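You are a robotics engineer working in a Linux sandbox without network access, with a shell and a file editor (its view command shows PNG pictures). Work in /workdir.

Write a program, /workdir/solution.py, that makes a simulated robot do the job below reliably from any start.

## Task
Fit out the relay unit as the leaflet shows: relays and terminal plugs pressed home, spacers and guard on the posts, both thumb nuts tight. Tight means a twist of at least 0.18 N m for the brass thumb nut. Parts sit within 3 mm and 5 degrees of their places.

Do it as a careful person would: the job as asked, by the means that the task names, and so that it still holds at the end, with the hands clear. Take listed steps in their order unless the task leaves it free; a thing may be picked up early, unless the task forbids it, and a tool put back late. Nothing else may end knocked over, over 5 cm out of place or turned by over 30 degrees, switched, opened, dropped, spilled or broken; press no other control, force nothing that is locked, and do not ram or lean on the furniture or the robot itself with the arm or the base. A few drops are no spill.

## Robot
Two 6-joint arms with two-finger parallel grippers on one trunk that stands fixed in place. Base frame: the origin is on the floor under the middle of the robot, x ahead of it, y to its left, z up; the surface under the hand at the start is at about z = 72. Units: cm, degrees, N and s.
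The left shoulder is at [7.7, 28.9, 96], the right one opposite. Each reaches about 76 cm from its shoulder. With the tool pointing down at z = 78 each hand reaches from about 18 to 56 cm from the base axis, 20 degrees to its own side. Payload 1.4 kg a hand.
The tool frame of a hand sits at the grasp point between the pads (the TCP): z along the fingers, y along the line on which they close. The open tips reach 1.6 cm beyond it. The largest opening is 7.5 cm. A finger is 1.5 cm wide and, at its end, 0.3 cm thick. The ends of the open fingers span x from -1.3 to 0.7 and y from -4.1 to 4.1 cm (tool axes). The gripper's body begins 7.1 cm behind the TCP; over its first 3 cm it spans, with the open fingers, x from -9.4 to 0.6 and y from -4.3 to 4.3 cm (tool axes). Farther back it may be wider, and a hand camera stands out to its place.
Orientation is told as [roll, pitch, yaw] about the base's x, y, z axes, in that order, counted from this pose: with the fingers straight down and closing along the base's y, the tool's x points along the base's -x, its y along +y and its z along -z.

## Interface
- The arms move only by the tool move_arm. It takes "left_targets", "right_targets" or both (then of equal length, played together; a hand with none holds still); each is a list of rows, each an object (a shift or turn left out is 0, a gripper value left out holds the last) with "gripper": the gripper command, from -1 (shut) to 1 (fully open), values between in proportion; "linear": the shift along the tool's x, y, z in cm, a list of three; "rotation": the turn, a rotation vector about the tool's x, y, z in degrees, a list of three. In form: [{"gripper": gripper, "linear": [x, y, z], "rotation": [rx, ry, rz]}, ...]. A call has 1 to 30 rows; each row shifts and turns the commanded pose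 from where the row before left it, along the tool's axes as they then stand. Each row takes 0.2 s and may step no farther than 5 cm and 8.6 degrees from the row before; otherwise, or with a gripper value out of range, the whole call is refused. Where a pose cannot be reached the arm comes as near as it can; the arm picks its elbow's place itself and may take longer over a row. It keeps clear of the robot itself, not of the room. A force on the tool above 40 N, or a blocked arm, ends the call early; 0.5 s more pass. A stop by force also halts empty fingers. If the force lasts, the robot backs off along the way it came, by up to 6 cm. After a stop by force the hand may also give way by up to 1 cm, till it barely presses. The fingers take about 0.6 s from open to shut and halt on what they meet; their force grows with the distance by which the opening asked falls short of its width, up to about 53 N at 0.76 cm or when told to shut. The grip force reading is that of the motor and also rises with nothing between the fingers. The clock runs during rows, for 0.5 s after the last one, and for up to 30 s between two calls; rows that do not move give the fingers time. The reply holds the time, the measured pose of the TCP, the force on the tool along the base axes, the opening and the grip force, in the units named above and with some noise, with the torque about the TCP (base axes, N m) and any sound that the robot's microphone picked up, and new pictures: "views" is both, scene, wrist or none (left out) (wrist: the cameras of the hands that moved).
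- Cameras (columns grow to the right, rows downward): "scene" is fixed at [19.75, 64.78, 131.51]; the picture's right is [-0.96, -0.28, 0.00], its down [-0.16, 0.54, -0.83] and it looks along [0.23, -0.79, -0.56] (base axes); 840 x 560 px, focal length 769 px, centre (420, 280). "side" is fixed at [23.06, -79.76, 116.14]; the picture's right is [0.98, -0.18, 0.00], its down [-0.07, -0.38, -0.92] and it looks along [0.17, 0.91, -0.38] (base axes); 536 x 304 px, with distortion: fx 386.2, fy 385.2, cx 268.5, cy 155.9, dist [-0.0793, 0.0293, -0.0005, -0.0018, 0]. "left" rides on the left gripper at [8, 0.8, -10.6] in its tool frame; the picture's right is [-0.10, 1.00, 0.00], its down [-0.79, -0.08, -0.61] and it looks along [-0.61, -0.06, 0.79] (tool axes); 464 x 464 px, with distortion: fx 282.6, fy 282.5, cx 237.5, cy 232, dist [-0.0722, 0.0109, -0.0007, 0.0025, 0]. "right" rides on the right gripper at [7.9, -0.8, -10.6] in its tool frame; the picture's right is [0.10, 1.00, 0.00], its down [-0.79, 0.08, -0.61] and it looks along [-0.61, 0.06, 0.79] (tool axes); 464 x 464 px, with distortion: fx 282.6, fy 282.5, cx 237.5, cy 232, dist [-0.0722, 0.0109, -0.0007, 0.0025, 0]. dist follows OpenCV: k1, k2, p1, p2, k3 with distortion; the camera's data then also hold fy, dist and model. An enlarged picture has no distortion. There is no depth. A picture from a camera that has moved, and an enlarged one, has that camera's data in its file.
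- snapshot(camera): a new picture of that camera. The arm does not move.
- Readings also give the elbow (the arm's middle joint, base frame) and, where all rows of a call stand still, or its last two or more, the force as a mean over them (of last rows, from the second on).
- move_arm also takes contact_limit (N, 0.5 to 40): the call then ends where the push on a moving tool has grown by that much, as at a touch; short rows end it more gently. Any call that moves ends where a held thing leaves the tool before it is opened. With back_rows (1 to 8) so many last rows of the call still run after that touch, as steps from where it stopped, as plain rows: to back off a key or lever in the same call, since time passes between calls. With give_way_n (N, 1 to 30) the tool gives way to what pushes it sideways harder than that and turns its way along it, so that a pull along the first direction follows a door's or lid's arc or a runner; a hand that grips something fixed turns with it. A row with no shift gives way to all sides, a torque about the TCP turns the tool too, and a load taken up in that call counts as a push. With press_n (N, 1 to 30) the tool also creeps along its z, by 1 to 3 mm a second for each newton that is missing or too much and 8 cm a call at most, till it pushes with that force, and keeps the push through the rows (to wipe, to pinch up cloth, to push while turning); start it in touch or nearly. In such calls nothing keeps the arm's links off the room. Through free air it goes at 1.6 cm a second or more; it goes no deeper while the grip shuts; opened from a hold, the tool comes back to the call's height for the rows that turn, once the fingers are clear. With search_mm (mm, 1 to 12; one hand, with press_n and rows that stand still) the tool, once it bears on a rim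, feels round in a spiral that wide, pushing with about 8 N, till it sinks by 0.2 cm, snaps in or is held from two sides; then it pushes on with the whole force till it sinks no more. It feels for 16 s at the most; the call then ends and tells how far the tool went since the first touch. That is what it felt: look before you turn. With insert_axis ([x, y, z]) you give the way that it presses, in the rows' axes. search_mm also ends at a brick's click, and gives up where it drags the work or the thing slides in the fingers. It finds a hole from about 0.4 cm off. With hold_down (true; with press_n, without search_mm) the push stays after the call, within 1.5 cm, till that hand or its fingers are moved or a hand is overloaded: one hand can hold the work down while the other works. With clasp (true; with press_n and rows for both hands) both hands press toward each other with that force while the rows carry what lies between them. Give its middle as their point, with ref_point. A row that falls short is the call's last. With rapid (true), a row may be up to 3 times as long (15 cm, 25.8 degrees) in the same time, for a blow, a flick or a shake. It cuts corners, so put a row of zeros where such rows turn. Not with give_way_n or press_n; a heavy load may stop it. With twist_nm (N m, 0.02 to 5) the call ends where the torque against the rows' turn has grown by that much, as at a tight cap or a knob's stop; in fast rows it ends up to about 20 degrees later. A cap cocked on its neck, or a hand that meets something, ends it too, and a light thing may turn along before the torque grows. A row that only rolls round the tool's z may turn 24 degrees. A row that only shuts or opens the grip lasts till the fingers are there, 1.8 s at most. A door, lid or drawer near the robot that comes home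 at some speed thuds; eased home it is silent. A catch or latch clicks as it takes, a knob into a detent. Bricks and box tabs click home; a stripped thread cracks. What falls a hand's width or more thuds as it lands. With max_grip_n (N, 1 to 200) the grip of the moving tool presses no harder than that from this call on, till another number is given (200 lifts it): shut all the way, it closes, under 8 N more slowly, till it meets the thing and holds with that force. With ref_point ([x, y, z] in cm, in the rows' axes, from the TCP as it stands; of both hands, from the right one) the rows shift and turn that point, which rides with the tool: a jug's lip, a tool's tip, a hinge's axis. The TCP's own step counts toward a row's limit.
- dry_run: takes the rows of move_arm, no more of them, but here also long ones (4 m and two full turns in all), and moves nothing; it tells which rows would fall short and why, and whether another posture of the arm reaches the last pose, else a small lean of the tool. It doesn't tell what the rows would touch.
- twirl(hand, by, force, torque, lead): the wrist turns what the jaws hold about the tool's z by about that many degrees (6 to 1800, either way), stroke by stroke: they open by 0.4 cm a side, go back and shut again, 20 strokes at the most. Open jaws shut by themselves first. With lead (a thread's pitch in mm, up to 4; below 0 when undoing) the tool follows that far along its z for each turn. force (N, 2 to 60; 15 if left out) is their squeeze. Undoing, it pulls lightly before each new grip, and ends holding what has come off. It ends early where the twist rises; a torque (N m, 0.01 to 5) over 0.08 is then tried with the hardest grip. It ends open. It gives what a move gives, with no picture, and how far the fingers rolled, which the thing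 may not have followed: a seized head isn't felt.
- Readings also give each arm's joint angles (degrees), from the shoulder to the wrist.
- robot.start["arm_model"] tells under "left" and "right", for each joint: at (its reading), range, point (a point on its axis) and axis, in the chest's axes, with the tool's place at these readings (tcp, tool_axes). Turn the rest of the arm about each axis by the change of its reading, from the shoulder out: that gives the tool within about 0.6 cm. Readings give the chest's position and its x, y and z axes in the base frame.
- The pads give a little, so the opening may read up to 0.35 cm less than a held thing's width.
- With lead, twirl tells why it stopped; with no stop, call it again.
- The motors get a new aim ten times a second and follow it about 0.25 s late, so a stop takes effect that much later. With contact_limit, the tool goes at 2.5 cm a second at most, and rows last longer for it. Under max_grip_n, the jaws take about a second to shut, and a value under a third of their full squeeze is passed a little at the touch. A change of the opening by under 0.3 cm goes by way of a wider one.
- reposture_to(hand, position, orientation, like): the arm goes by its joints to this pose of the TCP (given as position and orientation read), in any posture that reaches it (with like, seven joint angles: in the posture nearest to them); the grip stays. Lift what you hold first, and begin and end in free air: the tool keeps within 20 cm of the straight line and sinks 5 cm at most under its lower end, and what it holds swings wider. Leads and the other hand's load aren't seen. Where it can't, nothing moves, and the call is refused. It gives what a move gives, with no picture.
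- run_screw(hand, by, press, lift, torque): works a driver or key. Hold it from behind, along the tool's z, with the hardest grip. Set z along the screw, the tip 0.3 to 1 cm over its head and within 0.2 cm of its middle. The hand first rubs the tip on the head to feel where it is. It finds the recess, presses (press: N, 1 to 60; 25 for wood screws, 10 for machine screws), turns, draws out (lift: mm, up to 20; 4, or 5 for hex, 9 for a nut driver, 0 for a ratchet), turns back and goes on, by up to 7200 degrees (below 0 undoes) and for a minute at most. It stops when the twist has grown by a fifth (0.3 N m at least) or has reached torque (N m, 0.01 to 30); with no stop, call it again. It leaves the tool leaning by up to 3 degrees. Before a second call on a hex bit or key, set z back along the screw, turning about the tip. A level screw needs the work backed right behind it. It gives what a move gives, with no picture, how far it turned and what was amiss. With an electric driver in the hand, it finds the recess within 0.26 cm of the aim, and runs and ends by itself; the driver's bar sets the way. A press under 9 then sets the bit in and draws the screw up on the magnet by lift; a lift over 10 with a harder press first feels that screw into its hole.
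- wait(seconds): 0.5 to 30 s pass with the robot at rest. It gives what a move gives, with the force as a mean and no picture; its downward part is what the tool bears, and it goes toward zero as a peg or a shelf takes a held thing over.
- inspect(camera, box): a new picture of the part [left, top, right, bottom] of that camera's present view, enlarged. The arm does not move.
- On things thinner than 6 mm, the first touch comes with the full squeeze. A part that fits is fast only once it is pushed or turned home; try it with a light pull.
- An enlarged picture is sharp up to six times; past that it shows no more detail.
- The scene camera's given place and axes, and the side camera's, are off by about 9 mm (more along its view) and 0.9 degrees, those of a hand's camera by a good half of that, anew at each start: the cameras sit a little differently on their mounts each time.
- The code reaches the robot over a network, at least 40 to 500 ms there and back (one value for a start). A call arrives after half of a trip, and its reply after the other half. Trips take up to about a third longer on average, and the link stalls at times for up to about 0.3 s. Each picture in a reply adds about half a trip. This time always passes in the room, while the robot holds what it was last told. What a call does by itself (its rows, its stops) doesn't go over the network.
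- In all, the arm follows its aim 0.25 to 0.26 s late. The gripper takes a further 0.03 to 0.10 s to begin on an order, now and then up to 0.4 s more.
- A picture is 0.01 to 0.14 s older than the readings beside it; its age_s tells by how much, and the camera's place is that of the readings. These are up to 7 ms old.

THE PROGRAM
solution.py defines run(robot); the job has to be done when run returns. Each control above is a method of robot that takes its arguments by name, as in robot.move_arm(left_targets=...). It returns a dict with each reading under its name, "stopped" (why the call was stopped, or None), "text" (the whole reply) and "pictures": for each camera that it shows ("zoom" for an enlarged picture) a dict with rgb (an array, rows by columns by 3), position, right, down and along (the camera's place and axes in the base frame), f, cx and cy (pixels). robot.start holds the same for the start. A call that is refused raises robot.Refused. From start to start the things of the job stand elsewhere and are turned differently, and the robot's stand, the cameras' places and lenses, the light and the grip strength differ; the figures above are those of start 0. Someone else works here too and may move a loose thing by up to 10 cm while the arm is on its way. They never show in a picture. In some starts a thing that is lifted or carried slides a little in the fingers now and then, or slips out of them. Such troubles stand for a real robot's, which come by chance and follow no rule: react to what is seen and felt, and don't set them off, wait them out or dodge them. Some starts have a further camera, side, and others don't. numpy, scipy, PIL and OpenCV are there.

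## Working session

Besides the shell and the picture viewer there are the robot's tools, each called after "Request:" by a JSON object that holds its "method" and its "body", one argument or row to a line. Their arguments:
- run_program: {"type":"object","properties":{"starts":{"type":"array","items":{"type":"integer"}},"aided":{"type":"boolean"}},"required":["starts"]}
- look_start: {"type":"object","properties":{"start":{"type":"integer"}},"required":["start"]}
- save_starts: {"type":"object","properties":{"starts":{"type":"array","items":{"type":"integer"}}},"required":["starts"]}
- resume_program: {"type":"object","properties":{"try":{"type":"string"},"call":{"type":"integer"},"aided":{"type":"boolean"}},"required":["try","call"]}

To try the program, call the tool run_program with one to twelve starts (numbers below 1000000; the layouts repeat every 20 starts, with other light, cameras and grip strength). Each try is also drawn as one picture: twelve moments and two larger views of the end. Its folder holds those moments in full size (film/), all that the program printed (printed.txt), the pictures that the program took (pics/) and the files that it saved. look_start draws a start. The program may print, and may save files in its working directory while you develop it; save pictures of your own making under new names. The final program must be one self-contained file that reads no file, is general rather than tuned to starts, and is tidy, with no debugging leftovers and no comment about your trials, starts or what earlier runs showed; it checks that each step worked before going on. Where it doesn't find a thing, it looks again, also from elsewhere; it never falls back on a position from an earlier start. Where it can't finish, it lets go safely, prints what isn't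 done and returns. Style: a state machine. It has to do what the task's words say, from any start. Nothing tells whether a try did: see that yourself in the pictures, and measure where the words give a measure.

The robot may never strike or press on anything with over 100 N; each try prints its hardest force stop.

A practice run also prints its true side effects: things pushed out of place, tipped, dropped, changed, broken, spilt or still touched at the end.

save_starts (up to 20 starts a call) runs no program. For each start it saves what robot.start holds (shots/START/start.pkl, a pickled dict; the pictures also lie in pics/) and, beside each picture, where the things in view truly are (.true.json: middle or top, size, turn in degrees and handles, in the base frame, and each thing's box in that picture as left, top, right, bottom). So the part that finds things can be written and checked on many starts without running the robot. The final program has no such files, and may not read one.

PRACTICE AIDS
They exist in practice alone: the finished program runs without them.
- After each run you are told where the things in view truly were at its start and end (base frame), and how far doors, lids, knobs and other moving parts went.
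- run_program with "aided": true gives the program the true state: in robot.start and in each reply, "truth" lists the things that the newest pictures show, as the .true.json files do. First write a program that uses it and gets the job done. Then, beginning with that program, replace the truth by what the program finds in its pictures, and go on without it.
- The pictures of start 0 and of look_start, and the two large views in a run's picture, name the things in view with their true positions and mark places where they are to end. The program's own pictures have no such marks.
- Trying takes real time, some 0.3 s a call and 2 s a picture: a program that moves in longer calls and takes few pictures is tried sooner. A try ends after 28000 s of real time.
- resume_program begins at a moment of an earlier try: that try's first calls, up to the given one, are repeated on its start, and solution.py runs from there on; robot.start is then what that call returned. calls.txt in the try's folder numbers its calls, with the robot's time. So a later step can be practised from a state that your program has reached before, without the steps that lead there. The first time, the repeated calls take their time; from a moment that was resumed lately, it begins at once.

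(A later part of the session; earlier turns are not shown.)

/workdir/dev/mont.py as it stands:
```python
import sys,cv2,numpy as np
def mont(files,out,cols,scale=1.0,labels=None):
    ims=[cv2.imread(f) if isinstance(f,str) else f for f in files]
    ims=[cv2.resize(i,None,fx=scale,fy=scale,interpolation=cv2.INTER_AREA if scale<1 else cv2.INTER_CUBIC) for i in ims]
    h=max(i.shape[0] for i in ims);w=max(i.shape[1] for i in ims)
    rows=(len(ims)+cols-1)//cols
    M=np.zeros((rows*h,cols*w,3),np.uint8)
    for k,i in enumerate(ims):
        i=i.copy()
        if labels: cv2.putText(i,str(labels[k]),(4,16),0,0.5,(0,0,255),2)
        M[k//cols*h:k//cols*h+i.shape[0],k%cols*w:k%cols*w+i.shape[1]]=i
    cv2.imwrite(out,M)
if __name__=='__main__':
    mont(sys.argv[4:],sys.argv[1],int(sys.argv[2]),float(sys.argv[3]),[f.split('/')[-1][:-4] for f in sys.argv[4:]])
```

```bash
cd /workdir; ls -R runs/002_start0; cut -c1-400 runs/002_start0/printed.txt | head -80; cat runs/002_start0/calls.txt
```

```text
runs/002_start0:
calls.txt
film
film.png
pics
printed.txt
solution.py

runs/002_start0/film:
00_0s.png
01_0s.png
02_0s.png
03_5s.png
04_5s.png
05_5s.png
06_5s.png
07_5s.png
08_5s.png
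09_5s.png
10_5s.png
11_5s.png

runs/002_start0/pics:
000_left.json
000_left.png
000_right.json
000_right.png
000_scene.json
000_scene.png
000_side.json
000_side.png
001_zoom.json
001_zoom.png
002_zoom.json
002_zoom.png
003_zoom.json
003_zoom.png
004_zoom.json
004_zoom.png
005_zoom.json
005_zoom.png
006_zoom.json
006_zoom.png
007_zoom.json
007_zoom.png
008_zoom.json
008_zoom.png
009_zoom.json
009_zoom.png
010_zoom.json
010_zoom.png
011_zoom.json
011_zoom.png
012_zoom.json
012_zoom.png
013_zoom.json
013_zoom.png
/workdir/runs/002_start0 ['.link', 'solution.py', 'printed.txt', 'pics'] 2
['Refused', 'start']
scene [0, 30, 330, 450] (560, 840, 3) {'position': array([ 19.75,  64.78, 131.51]), 'right': array([-0.9587, -0.2845,  0.    ]), 'down': array([-0.1603,  0.5401, -0.8262]), 'along': array([ 0.235 , -0.7921, -0.5633]), 'f': 1025.7, 'cx': 560.0, 'cy': 333.3, 'age_s': 0.048} 1.3195781707763672
scene [20, 150, 160, 300] (560, 840, 3) {'position': array([ 19.75,  64.78, 131.51]), 'right': array([-0.9587, -0.2845,  0.    ]), 'down': array([-0.1603,  0.5401, -0.8262]), 'along': array([ 0.235 , -0.7921, -0.5633]), 'f': 2872.0, 'cx': 1568.0, 'cy': 485.3, 'age_s': 0.025} 2.2363760471343994
scene [100, 110, 240, 250] (560, 840, 3) {'position': array([ 19.75,  64.78, 131.51]), 'right': array([-0.9587, -0.2845,  0.    ]), 'down': array([-0.1603,  0.5401, -0.8262]), 'along': array([ 0.235 , -0.7921, -0.5633]), 'f': 3077.2, 'cx': 1420.0, 'cy': 680.0, 'age_s': 0.045} 3.1883583068847656
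scene [170, 50, 310, 200] (560, 840, 3) {'position': array([ 19.75,  64.78, 131.51]), 'right': array([-0.9587, -0.2845,  0.    ]), 'down': array([-0.1603,  0.5401, -0.8262]), 'along': array([ 0.235 , -0.7921, -0.5633]), 'f': 2872.0, 'cx': 1092.0, 'cy': 858.7, 'age_s': 0.022} 4.024668216705322
scene [90, 270, 230, 410] (560, 840, 3) {'position': array([ 19.75,  64.78, 131.51]), 'right': array([-0.9587, -0.2845,  0.    ]), 'down': array([-0.1603,  0.5401, -0.8262]), 'along': array([ 0.235 , -0.7921, -0.5633]), 'f': 3077.2, 'cx': 1460.0, 'cy': 40.0, 'age_s': 0.02} 4.954126358032227
scene [170, 220, 310, 360] (560, 840, 3) {'position': array([ 19.75,  64.78, 131.51]), 'right': array([-0.9587, -0.2845,  0.    ]), 'down': array([-0.1603,  0.5401, -0.8262]), 'along': array([ 0.235 , -0.7921, -0.5633]), 'f': 3077.2, 'cx': 1140.0, 'cy': 240.0, 'age_s': 0.033} 5.880934715270996
scene [210, 150, 330, 290] (560, 840, 3) {'position': array([ 19.75,  64.78, 131.51]), 'right': array([-0.9587, -0.2845,  0.    ]), 'down': array([-0.1603,  0.5401, -0.8262]), 'along': array([ 0.235 , -0.7921, -0.5633]), 'f': 3077.2, 'cx': 1020.0, 'cy': 520.0, 'age_s': 0.03} 6.850679636001587
scene [255, 250, 405, 405] (560, 840, 3) {'position': array([ 19.75,  64.78, 131.51]), 'right': array([-0.9587, -0.2845,  0.    ]), 'down': array([-0.1603,  0.5401, -0.8262]), 'along': array([ 0.235 , -0.7921, -0.5633]), 'f': 2779.4, 'cx': 745.2, 'cy': 108.4, 'age_s': 0.044} 7.7792041301727295
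scene [340, 360, 460, 450] (560, 840, 3) {'position': array([ 19.75,  64.78, 131.51]), 'right': array([-0.9587, -0.2845,  0.    ]), 'down': array([-0.1603,  0.5401, -0.8262]), 'along': array([ 0.235 , -0.7921, -0.5633]), 'f': 4786.7, 'cx': 544.4, 'cy': -497.8, 'age_s': 0.041} 8.735447645187378
right [285, 180, 435, 280] (464, 464, 3) {'position': array([ 27.31, -18.79, 105.33]), 'right': array([-0.0984,  0.9951,  0.0062]), 'down': array([0.7884, 0.0742, 0.6106]), 'along': array([ 0.6072,  0.065 , -0.7919]), 'f': 839.1, 'cx': -141.3, 'cy': 237.8, 'age_s': 0.044} 9.41328239440918
right [160, 30, 350, 200] (464, 464, 3) {'position': array([ 27.31, -18.79, 105.33]), 'right': array([-0.0984,  0.9951,  0.0062]), 'down': array([0.7884, 0.0742, 0.6106]), 'along': array([ 0.6072,  0.065 , -0.7919]), 'f': 660.6, 'cx': 190.0, 'cy': 516.2, 'age_s': 0.032} 10.519466161727905
right [185, 270, 345, 350] (464, 464, 3) {'position': array([ 27.31, -18.79, 105.33]), 'right': array([-0.0984,  0.9951,  0.0062]), 'down': array([0.7884, 0.0742, 0.6106]), 'along': array([ 0.6072,  0.065 , -0.7919]), 'f': 803.7, 'cx': 152.2, 'cy': 6.0, 'age_s': 0.019} 11.15507435798645
left [150, 130, 340, 210] (464, 464, 3) {'position': array([ 23.18,  12.51, 108.18]), 'right': array([0.1036, 0.9947, 0.0034]), 'down': array([ 0.7985, -0.0852,  0.5959]), 'along': array([ 0.593 , -0.059 , -0.8031]), 'f': 678.5, 'cx': 214.2, 'cy': 383.0, 'age_s': 0.021} 11.79151201248169
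dict_keys(['stopped', 'text', '2.40 times; it has an f, cx and cy of its own', 'truth', 'pictures'])
2.40 times; it has an f, cx and cy of its own
dict_keys(['stopped', 'text', 'clock', 'left_position', 'left_orientation', 'left_ft_force', 'left_mean force', 'left_torque', 'left_gripper_width', 'left_finger_force', 'left_joint angles', 'left_elbow', 'right_position', 'right_orientation', 'right_ft_force', 'right_mean force', 'right_torque', 'right_gripper_width', 'right_finger_force', 'right_joint angles', 'right_elbow', "right joints allow 
clock: 4.9
left_position: [30.9, 11.76, 97.31]
left_orientation: [0.3, 1.1, -0.4]
left_ft_force: [-0.1, -0.6, 0.5]
left_mean force: [0.03, 0.01, -0.03]
left_torque: [-0.01, 0.04, 0.0]
left_gripper_width: 7.5
left_finger_force: 0.0
left_joint angles: [31.8, 17.1, 0.0, 86.6, 77.4, 89.7, 31.4]
left_elbow: [14.29, 24.79, 121.2]
right_position: [35.18, -17.88, 94.66]
right_orientation: [0.3, 0.1, 0.0]
right_ft_force: [-0.1, -0.4, 0.4]
right_mean force: [0.14, -0.14, 0.49]
right_torque: [-0.01, 0.01, -0.03]
right_gripper_width: 7.5
right_finger_force: 0.1
right_joint angles: [19.7, 19.0, 0.0, 90.0, 71.0, 89.7, 19.7]
right_elbow: [16.0, -26.4, 121.0]
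right joints allow a turn about the tool's z of: [100.0, -140.0]
chest position: [-0.02, 0.0, 96.0]
chest axes: [[1.0, 0.0, 0.0], [0.0, 1.0, 0.0], [0.0, 0.0, 1.0]]
[{'name': 'white spacer', 'centre': [57.4, 17.8, 74.4], 'size': [1.4, 1.4, 4.9], 'yaw': -32.0, 'tilt': 0, 'foot_top_z': [72.0, 76.9]}, {'name': 'white spacer', 'centre': [28.9, 3.9, 72.6], 'size': [1.4, 1.4, 4.9], 'yaw': 88.0, 'tilt': 90, 'foot_top_z': [71.7, 73.6]}, {'name': 'relay guard', 'centre': [37.5, -17.3, 74.6], 'size': [16.0, 3.8, 1.1], 'yaw': -89.0, 'tilt': 0, 'foot_top_z': [74.1, 75.2]
dict_keys(['stopped', 'text', 'right hand would fall short', 'truth', 'pictures'])
right hand would fall short: row 1, 2 (row 1: joint 4 at its end (1 is at the shoulder); short by 8.5 cm and 0.0 degrees; no clear posture reaches the last pose from here)
1 0.1 s inspect
2 0.5 s inspect
3 0.8 s inspect
4 1.1 s inspect
5 1.4 s inspect
6 1.7 s inspect
7 2.0 s inspect
8 2.3 s inspect
9 2.6 s inspect
10 3.0 s inspect
11 3.3 s inspect
12 3.6 s inspect
13 3.9 s inspect
14 4.9 s move_arm
15 5.1 s dry_run
```

```bash
cd /workdir; P=runs/002_start0/pics; python3 dev/mont.py view/a.png 2 1 $P/00{2,3,4,5,6,7}_zoom.png; python3 dev/mont.py view/b.png 2 1 $P/00{8,9}_zoom.png $P/01{0,1,2,3}_zoom.png
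```

```text
(no output)
```

View /workdir/view/a.png

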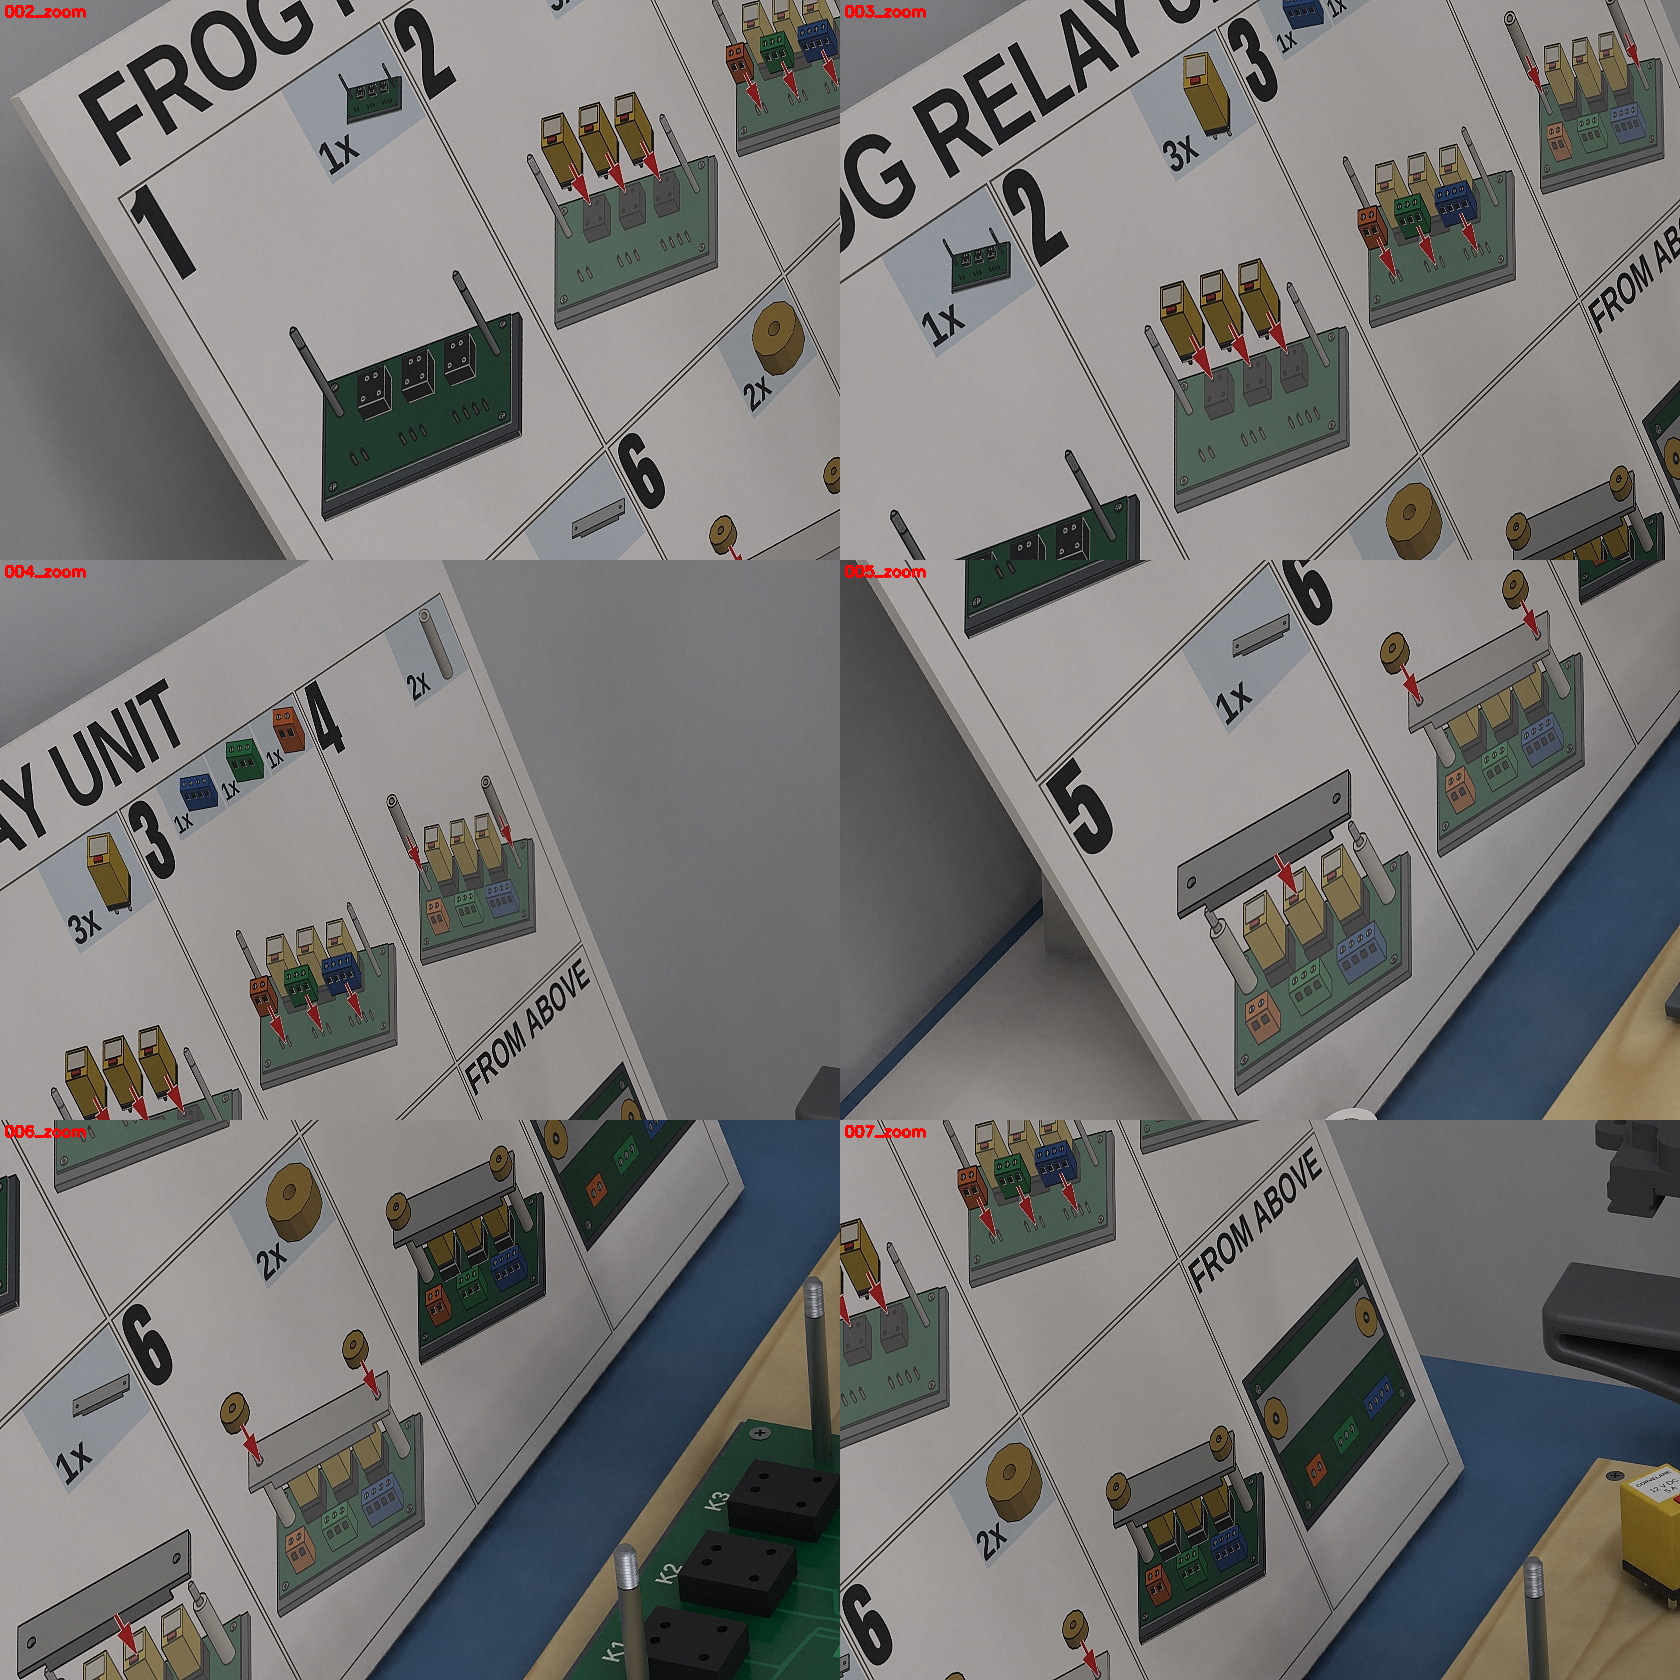

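View /workdir/view/b.png

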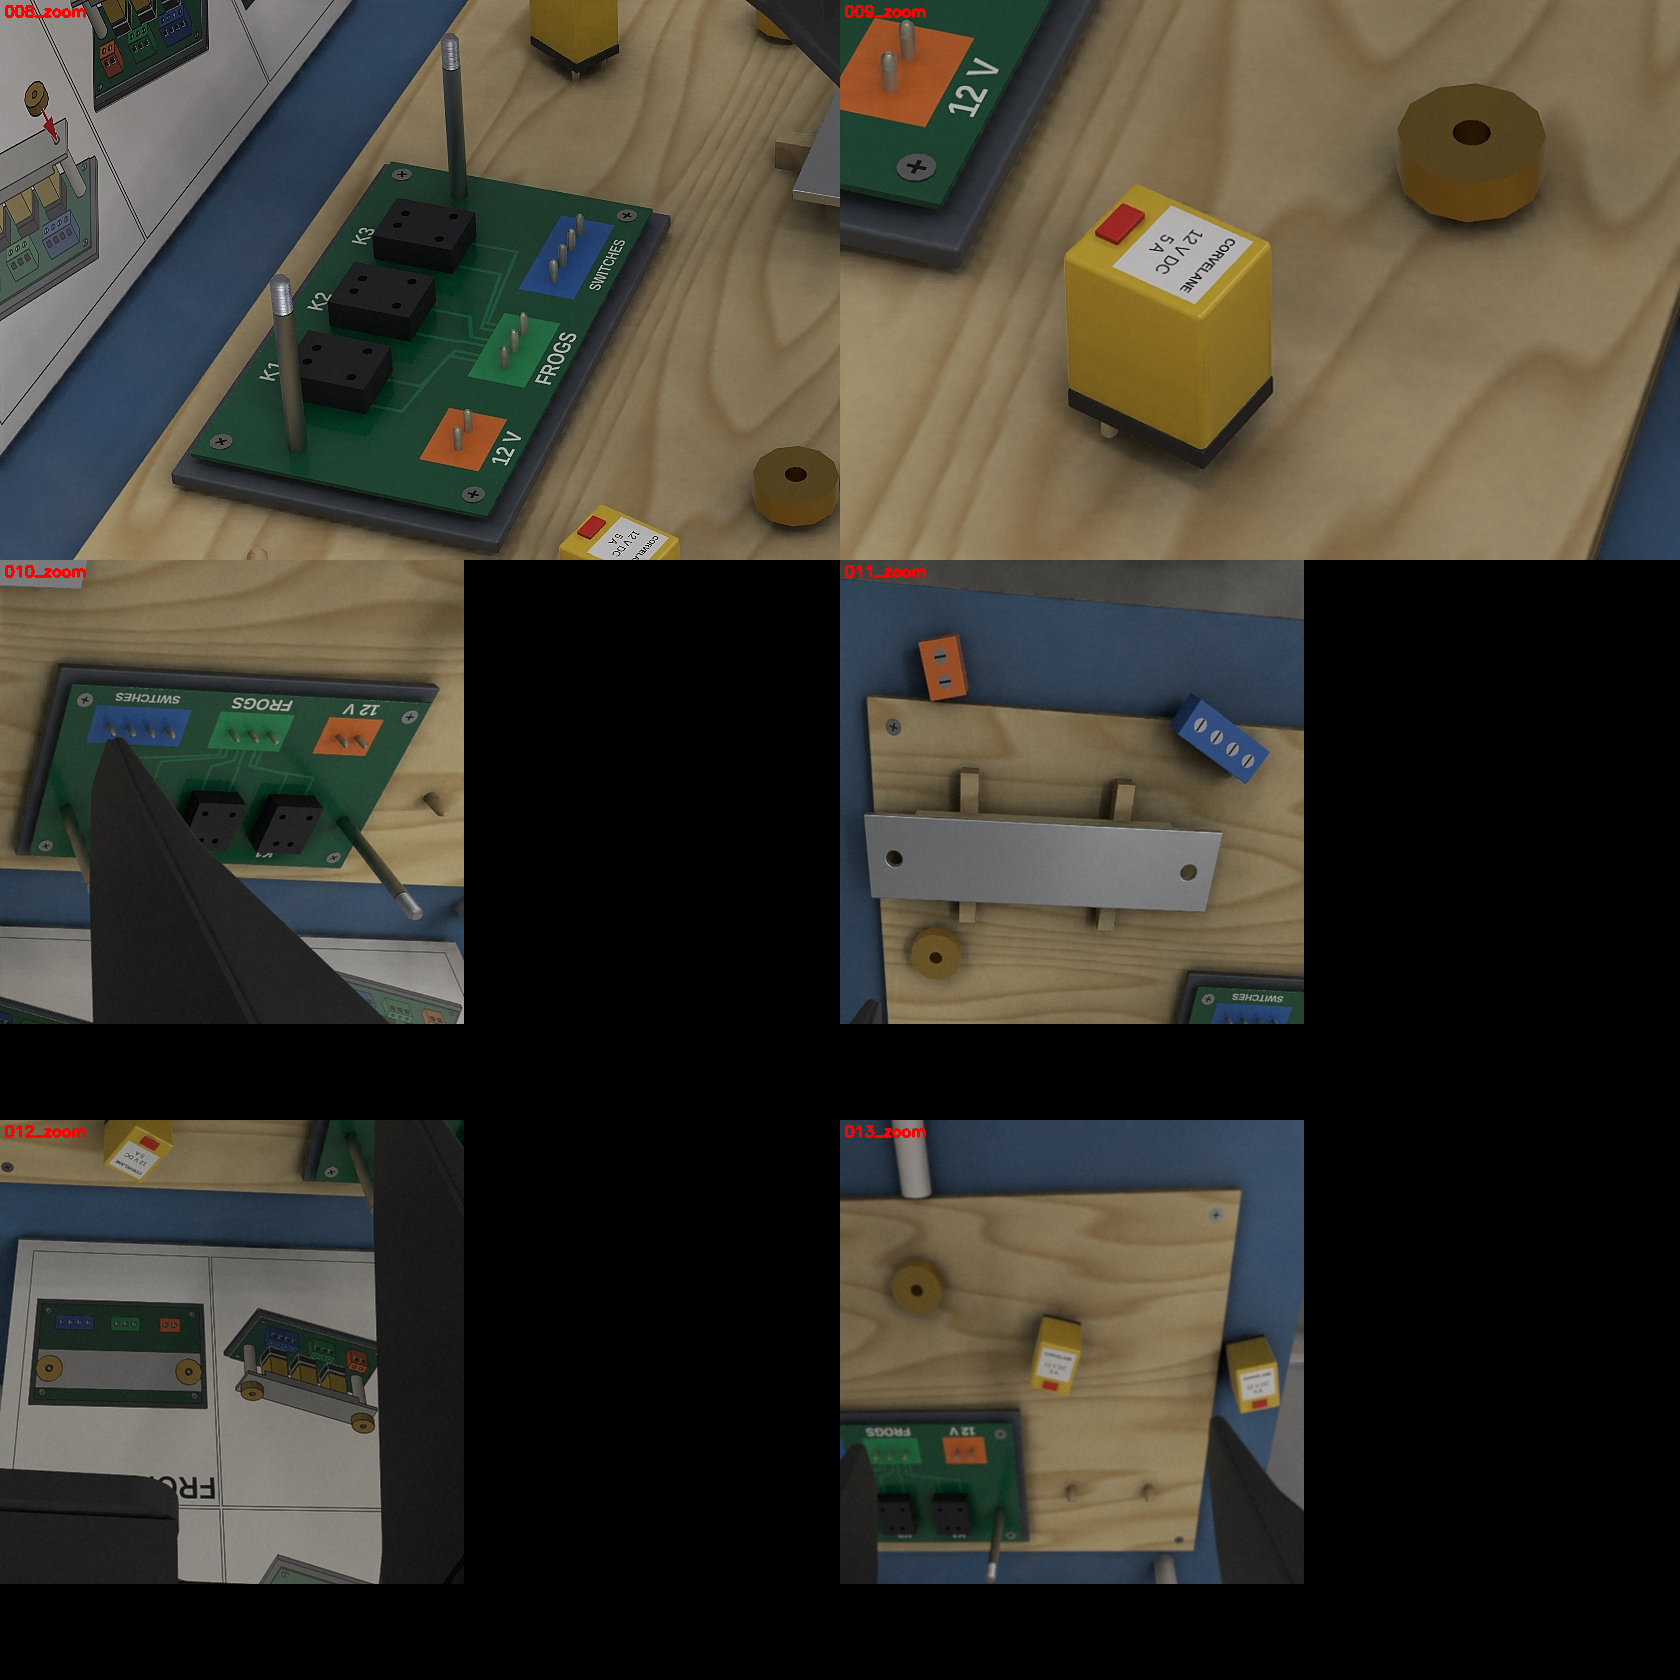

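View /workdir/runs/002_start0/film.png

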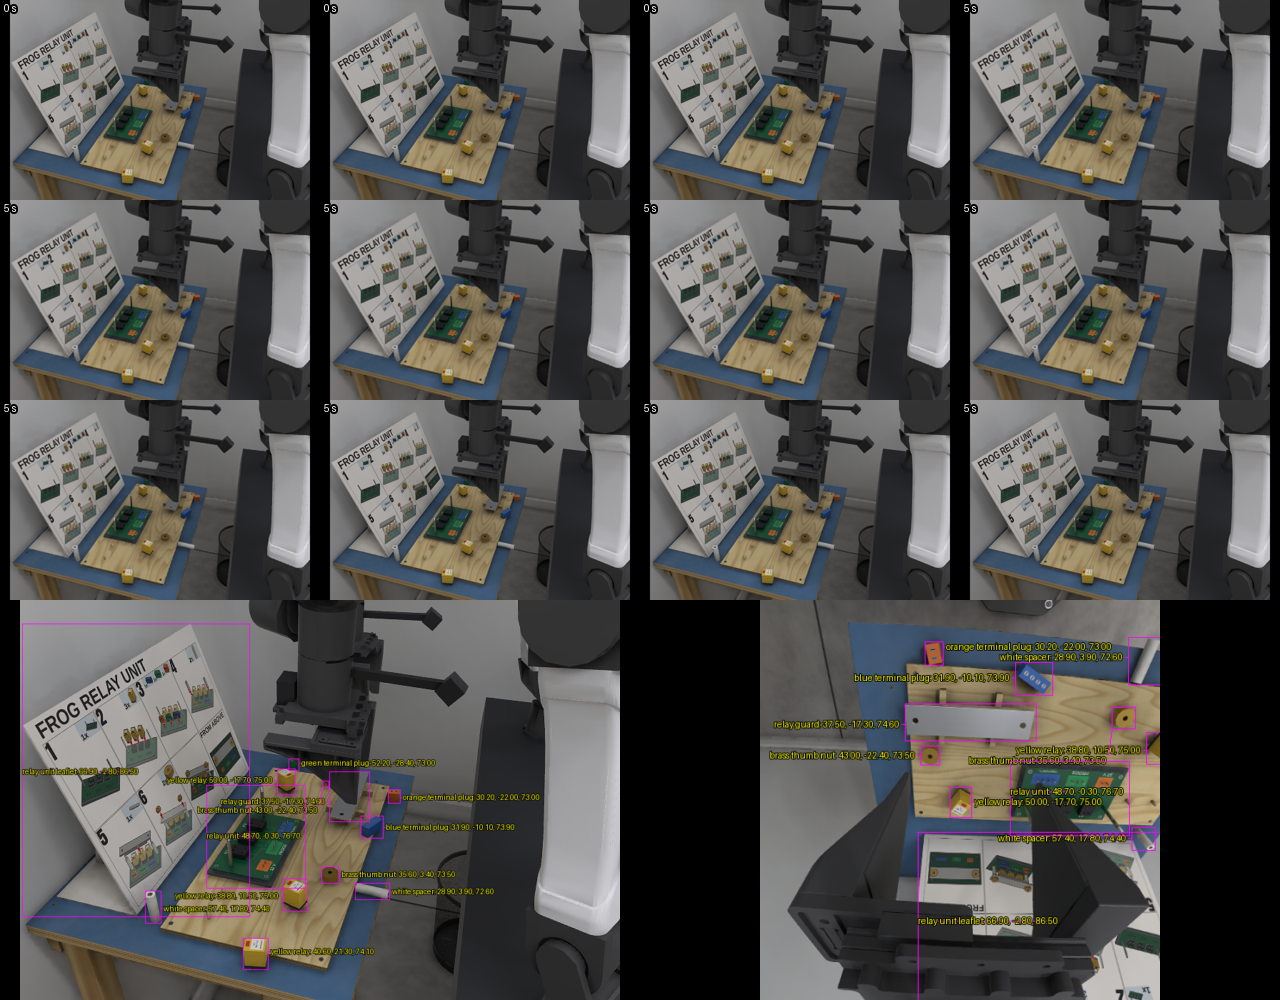

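```bash
cd /workdir; cat > dev/rb.py <<'E'
import numpy as np, cv2, time, pickle
from scipy.spatial.transform import Rotation as Rot
np.set_printoptions(precision=2,suppress=True,linewidth=200)
R0=np.diag([-1.,1,-1])
def rpy(o): return Rot.from_euler('xyz',o,degrees=True).as_matrix()@R0
def to_rpy(R): return Rot.from_matrix(R@R0).as_euler('xyz',degrees=True)
def rv(R): return np.degrees(Rot.from_matrix(R).as_rotvec())
def Rv(v): return Rot.from_rotvec(np.radians(v)).as_matrix()
class Arm:
    def __init__(s,robot,side,log):
        s.r=robot;s.side=side;s.log=log;s.take(robot.start);s.cp=s.p.copy();s.cR=s.R.copy()
    def take(s,r):
        if s.side+'_position' in r:
            s.last=r;s.p=np.array(r[s.side+'_position']);s.R=rpy(r[s.side+'_orientation']);s.q=np.array(r[s.side+'_joint angles']);s.F=np.array(r[s.side+'_ft_force']);s.w=r[s.side+'_gripper_width']
    def rows(s,p,R,step=3,ang=8,n=None):
        d=np.array(p)-s.cp;w=rv(s.cR.T@R)
        n=n or max(1,int(np.ceil(max(np.linalg.norm(d)/step,np.linalg.norm(w)/ang))))
        out=[]
        for i in range(n):
            out.append({'linear':list(map(float,s.cR.T@d/n)),'rotation':list(map(float,w/n))});s.cR=s.cR@Rv(w/n)
        s.cp=np.array(p,float);return out
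    def call(s,rows,**k):
        for i in range(0,len(rows),30):
            r=s.r.move_arm(**{s.side+'_targets':rows[i:i+30]},**k);s.take(r)
            s.log.append(dict(kind='move',side=s.side,cp=s.cp.copy(),cR=s.cR.copy(),r={a:b for a,b in r.items() if a not in('pictures','truth')}))
            if r['stopped']: print('STOP',r['stopped'])
        return r
    def go(s,p,o=None,step=3,ang=8,n=None,still=0,**k):
        R=s.cR if o is None else (rpy(o) if np.ndim(o)==1 else o)
        return s.call(s.rows(p,R,step,ang,n)+[{}]*still,**k)
    def show(s,t=''):
        print(t,'cmd',s.cp,'err',s.p-s.cp,'rot',rv(s.R@s.cR.T),'q',s.q,'F',s.F,'t',s.last['clock'])
    def pic(s,box=None,cam=None):
        cam=cam or s.side
        r=s.r.inspect(camera=cam,box=box) if box else s.r.snapshot(camera=cam)
        p=r['pictures']['zoom' if box else cam]
        s.log.append(dict(kind='pic',side=s.side,cam=cam,box=box,pic=p,r={a:b for a,b in s.last.items() if a not in('pictures','truth')},truth=r.get('truth')))
        return p
E
cat > solution.py <<'E'
import sys; sys.path.insert(0,'/workdir/dev')
from rb import *
def run(robot):
    log=[];A=Arm(robot,'right',log);L=Arm(robot,'left',log)
    t=time.time()
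    L.go([28,30,97],[0,0,0]);L.show('L')
    A.go([45,-5,90],[0,0,0]);A.show('go')
    for i in range(3): A.call([{}]);A.show('still')
    r=robot.wait(seconds=2);A.take(r);A.show('wait')
    for ax in range(3):
        for sg,n in((1,8),(-1,10),(1,2)):
            for i in range(n):
                d=np.zeros(3);d[ax]=0.1*sg
                A.go(A.cp+d);A.show('s%d'%ax)
    print(time.time()-t)
    for ax in range(3):
        for sg,n in((1,4),(-1,6),(1,2)):
            for i in range(n):
                d=np.zeros(3);d[ax]=0.7*sg
                A.go(A.cp,Rv(d)@A.cR);A.show('r%d'%ax)
    print(time.time()-t)
    print(A.last['text'])
E
```

```text
(no output)
```

Request:
{"method": "run_program", "body": {
  "starts": [0]
}}

```text
start 0: the program ran to its end; ended at 100 s after 102 calls; force stops 0; side effects: none; picture: runs/003_start0/film.png
truly, at the start (base frame, cm): white spacer middle [57.4, 17.8, 74.4], turned -32.0 degrees; white spacer middle [28.9, 3.9, 72.6], turned 88.0 degrees; relay guard middle [37.5, -17.3, 74.6], turned -89.0 degrees; yellow relay middle [38.8, 10.5, 75.0], turned 74.0 degrees; yellow relay middle [40.6, 21.3, 74.1], turned 103.0 degrees; yellow relay middle [50.0, -17.7, 75.0], turned -121.0 degrees; orange terminal plug middle [30.2, -22.0, 73.0], turned 13.0 degrees; green terminal plug middle [52.2, -28.4, 73.0], turned -61.0 degrees; blue terminal plug middle [31.9, -10.1, 73.9], turned 63.0 degrees; brass thumb nut middle [35.6, 3.4, 73.5], turned -18.0 degrees; brass thumb nut middle [43.0, -22.4, 73.5], turned 68.0 degrees; relay unit middle [48.7, -0.3, 76.7], turned -90.0 degrees; relay unit leaflet middle [66.9, -2.8, 86.5], turned -90.0 degrees
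truly, at the end (base frame, cm): white spacer middle [57.4, 17.8, 74.4], turned -32.0 degrees; white spacer middle [28.9, 3.9, 72.6], turned 88.0 degrees; relay guard middle [37.5, -17.3, 74.6], turned -89.0 degrees; yellow relay middle [38.8, 10.5, 75.0], turned 74.0 degrees; yellow relay middle [40.6, 21.3, 74.1], turned 103.0 degrees; yellow relay middle [50.0, -17.7, 75.0], turned -121.0 degrees; orange terminal plug middle [30.2, -22.0, 73.0], turned 13.0 degrees; green terminal plug middle [52.2, -28.4, 73.0], turned -61.0 degrees; blue terminal plug middle [31.9, -10.1, 73.9], turned 63.0 degrees; brass thumb nut middle [35.6, 3.4, 73.5], turned -18.0 degrees; brass thumb nut middle [43.0, -22.4, 73.5], turned 68.0 degrees; relay unit middle [48.7, -0.3, 76.7], turned -90.0 degrees; relay unit leaflet middle [66.9, -2.8, 86.5], turned -90.0 degrees
-2.  -0.3] t 86.9
r1 cmd [45. -5. 90.] err [-0.3  -0.18  0.01] rot [ 0.6  -1.7   0.01] q [30.1 56.5  0.  39.1 82.6 90.3 30.1] F [3.8 1.5 0.7] t 87.8
r2 cmd [45. -5. 90.] err [-0.28 -0.2   0.07] rot [ 0.61 -1.7  -0.49] q [30.  56.7  0.  38.6 83.  90.3 29.8] F [7.2 4.1 2.3] t 88.8
r2 cmd [45. -5. 90.] err [-0.47 -0.26 -0.34] rot [ 0.23 -1.2  -0.2 ] q [30.2 56.9  0.  39.2 82.8 90.4 29. ] F [-10.   -6.2  -2.7] t 90.0
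r2 cmd [45. -5. 90.] err [-0.43 -0.22 -0.16] rot [ 0.45 -1.39 -0.3 ] q [30.2 56.9  0.  38.7 83.  90.3 28.5] F [-10.7  -6.2  -2.9] t 90.9
r2 cmd [45. -5. 90.] err [-0.43 -0.27 -0.32] rot [ 0.36 -1.38 -0.4 ] q [30.2 56.8  0.  39.3 82.5 90.4 27.9] F [-1.  -0.9  0.5] t 91.8
r2 cmd [45. -5. 90.] err [-0.38 -0.18 -0.14] rot [ 0.46 -1.58  0.21] q [30.3 56.8  0.  39.  82.7 90.4 28. ] F [8.8 4.3 2.4] t 92.7
r2 cmd [45. -5. 90.] err [-0.44 -0.2  -0.26] rot [ 0.33 -1.29  0.1 ] q [30.3 56.9  0.  39.  82.8 90.4 28.7] F [10.5  5.6  1.5] t 93.6
r2 cmd [45. -5. 90.] err [-0.45 -0.1  -0.13] rot [ 0.42 -1.39  0.3 ] q [30.3 57.   0.  38.5 83.1 90.3 29.3] F [13.3  6.5  1.9] t 95.0
r2 cmd [45. -5. 90.] err [-0.61 -0.18 -0.41] rot [ 0.1 -1.   0.1] q [30.3 56.7  0.  39.8 82.6 90.4 30.2] F [-9.8 -6.3 -3.2] t 95.9
r2 cmd [45. -5. 90.] err [-0.35 -0.22 -0.32] rot [ 0.28 -1.4   0.  ] q [30.  56.6  0.  39.7 82.3 90.4 30.7] F [10.   7.   1.5] t 96.8
r2 cmd [45. -5. 90.] err [-0.42 -0.04  0.  ] rot [ 0.37 -1.41  0.1 ] q [30.2 56.9  0.  38.4 83.3 90.4 31.5] F [7.  4.5 2. ] t 97.7
r2 cmd [45. -5. 90.] err [-0.5  -0.26 -0.51] rot [ 0.09 -0.9  -0.4 ] q [30.  56.9  0.  39.7 82.6 90.4 31.1] F [-7.3 -4.2 -2.5] t 98.9
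r2 cmd [45. -5. 90.] err [-0.58 -0.18 -0.46] rot [ 0.1 -1.  -0.2] q [30.2 56.8  0.  39.7 82.6 90.4 30.4] F [-1.3  0.1 -0.1] t 99.8
41.94006633758545
clock: 99.8
left_position: [28.15, 29.95, 96.96]
left_orientation: [0.2, 0.1, 0.0]
left_ft_force: [0.8, 0.4, 0.4]
left_torque: [0.03, 0.0, 0.05]
left_gripper_width: 7.5
left_finger_force: 0.0
left_joint angles: [0.2, -1.2, 0.0, 108.2, 73.2, 90.2, 0.2]
left_elbow: [7.39, 30.02, 122.4]
right_position: [44.42, -5.18, 89.54]
right_orientation: [0.1, -1.0, -0.2]
right_ft_force: [-1.3, 0.1, -0.1]
right_torque: [0.0, 0.01, 0.0]
right_gripper_width: 7.5
right_finger_force: 0.0
right_joint angles: [30.2, 56.8, 0.0, 39.7, 82.6, 90.4, 30.4]
right_elbow: [26.8, -17.89, 110.4]
right joints allow a turn about the tool's z of: [90.0, -150.0]
chest position: [-0.02, 0.0, 96.0]
chest axes: [[1.0, 0.0, 0.0], [0.0, 1.0, 0.0], [0.0, 0.0, 1.0]]
```

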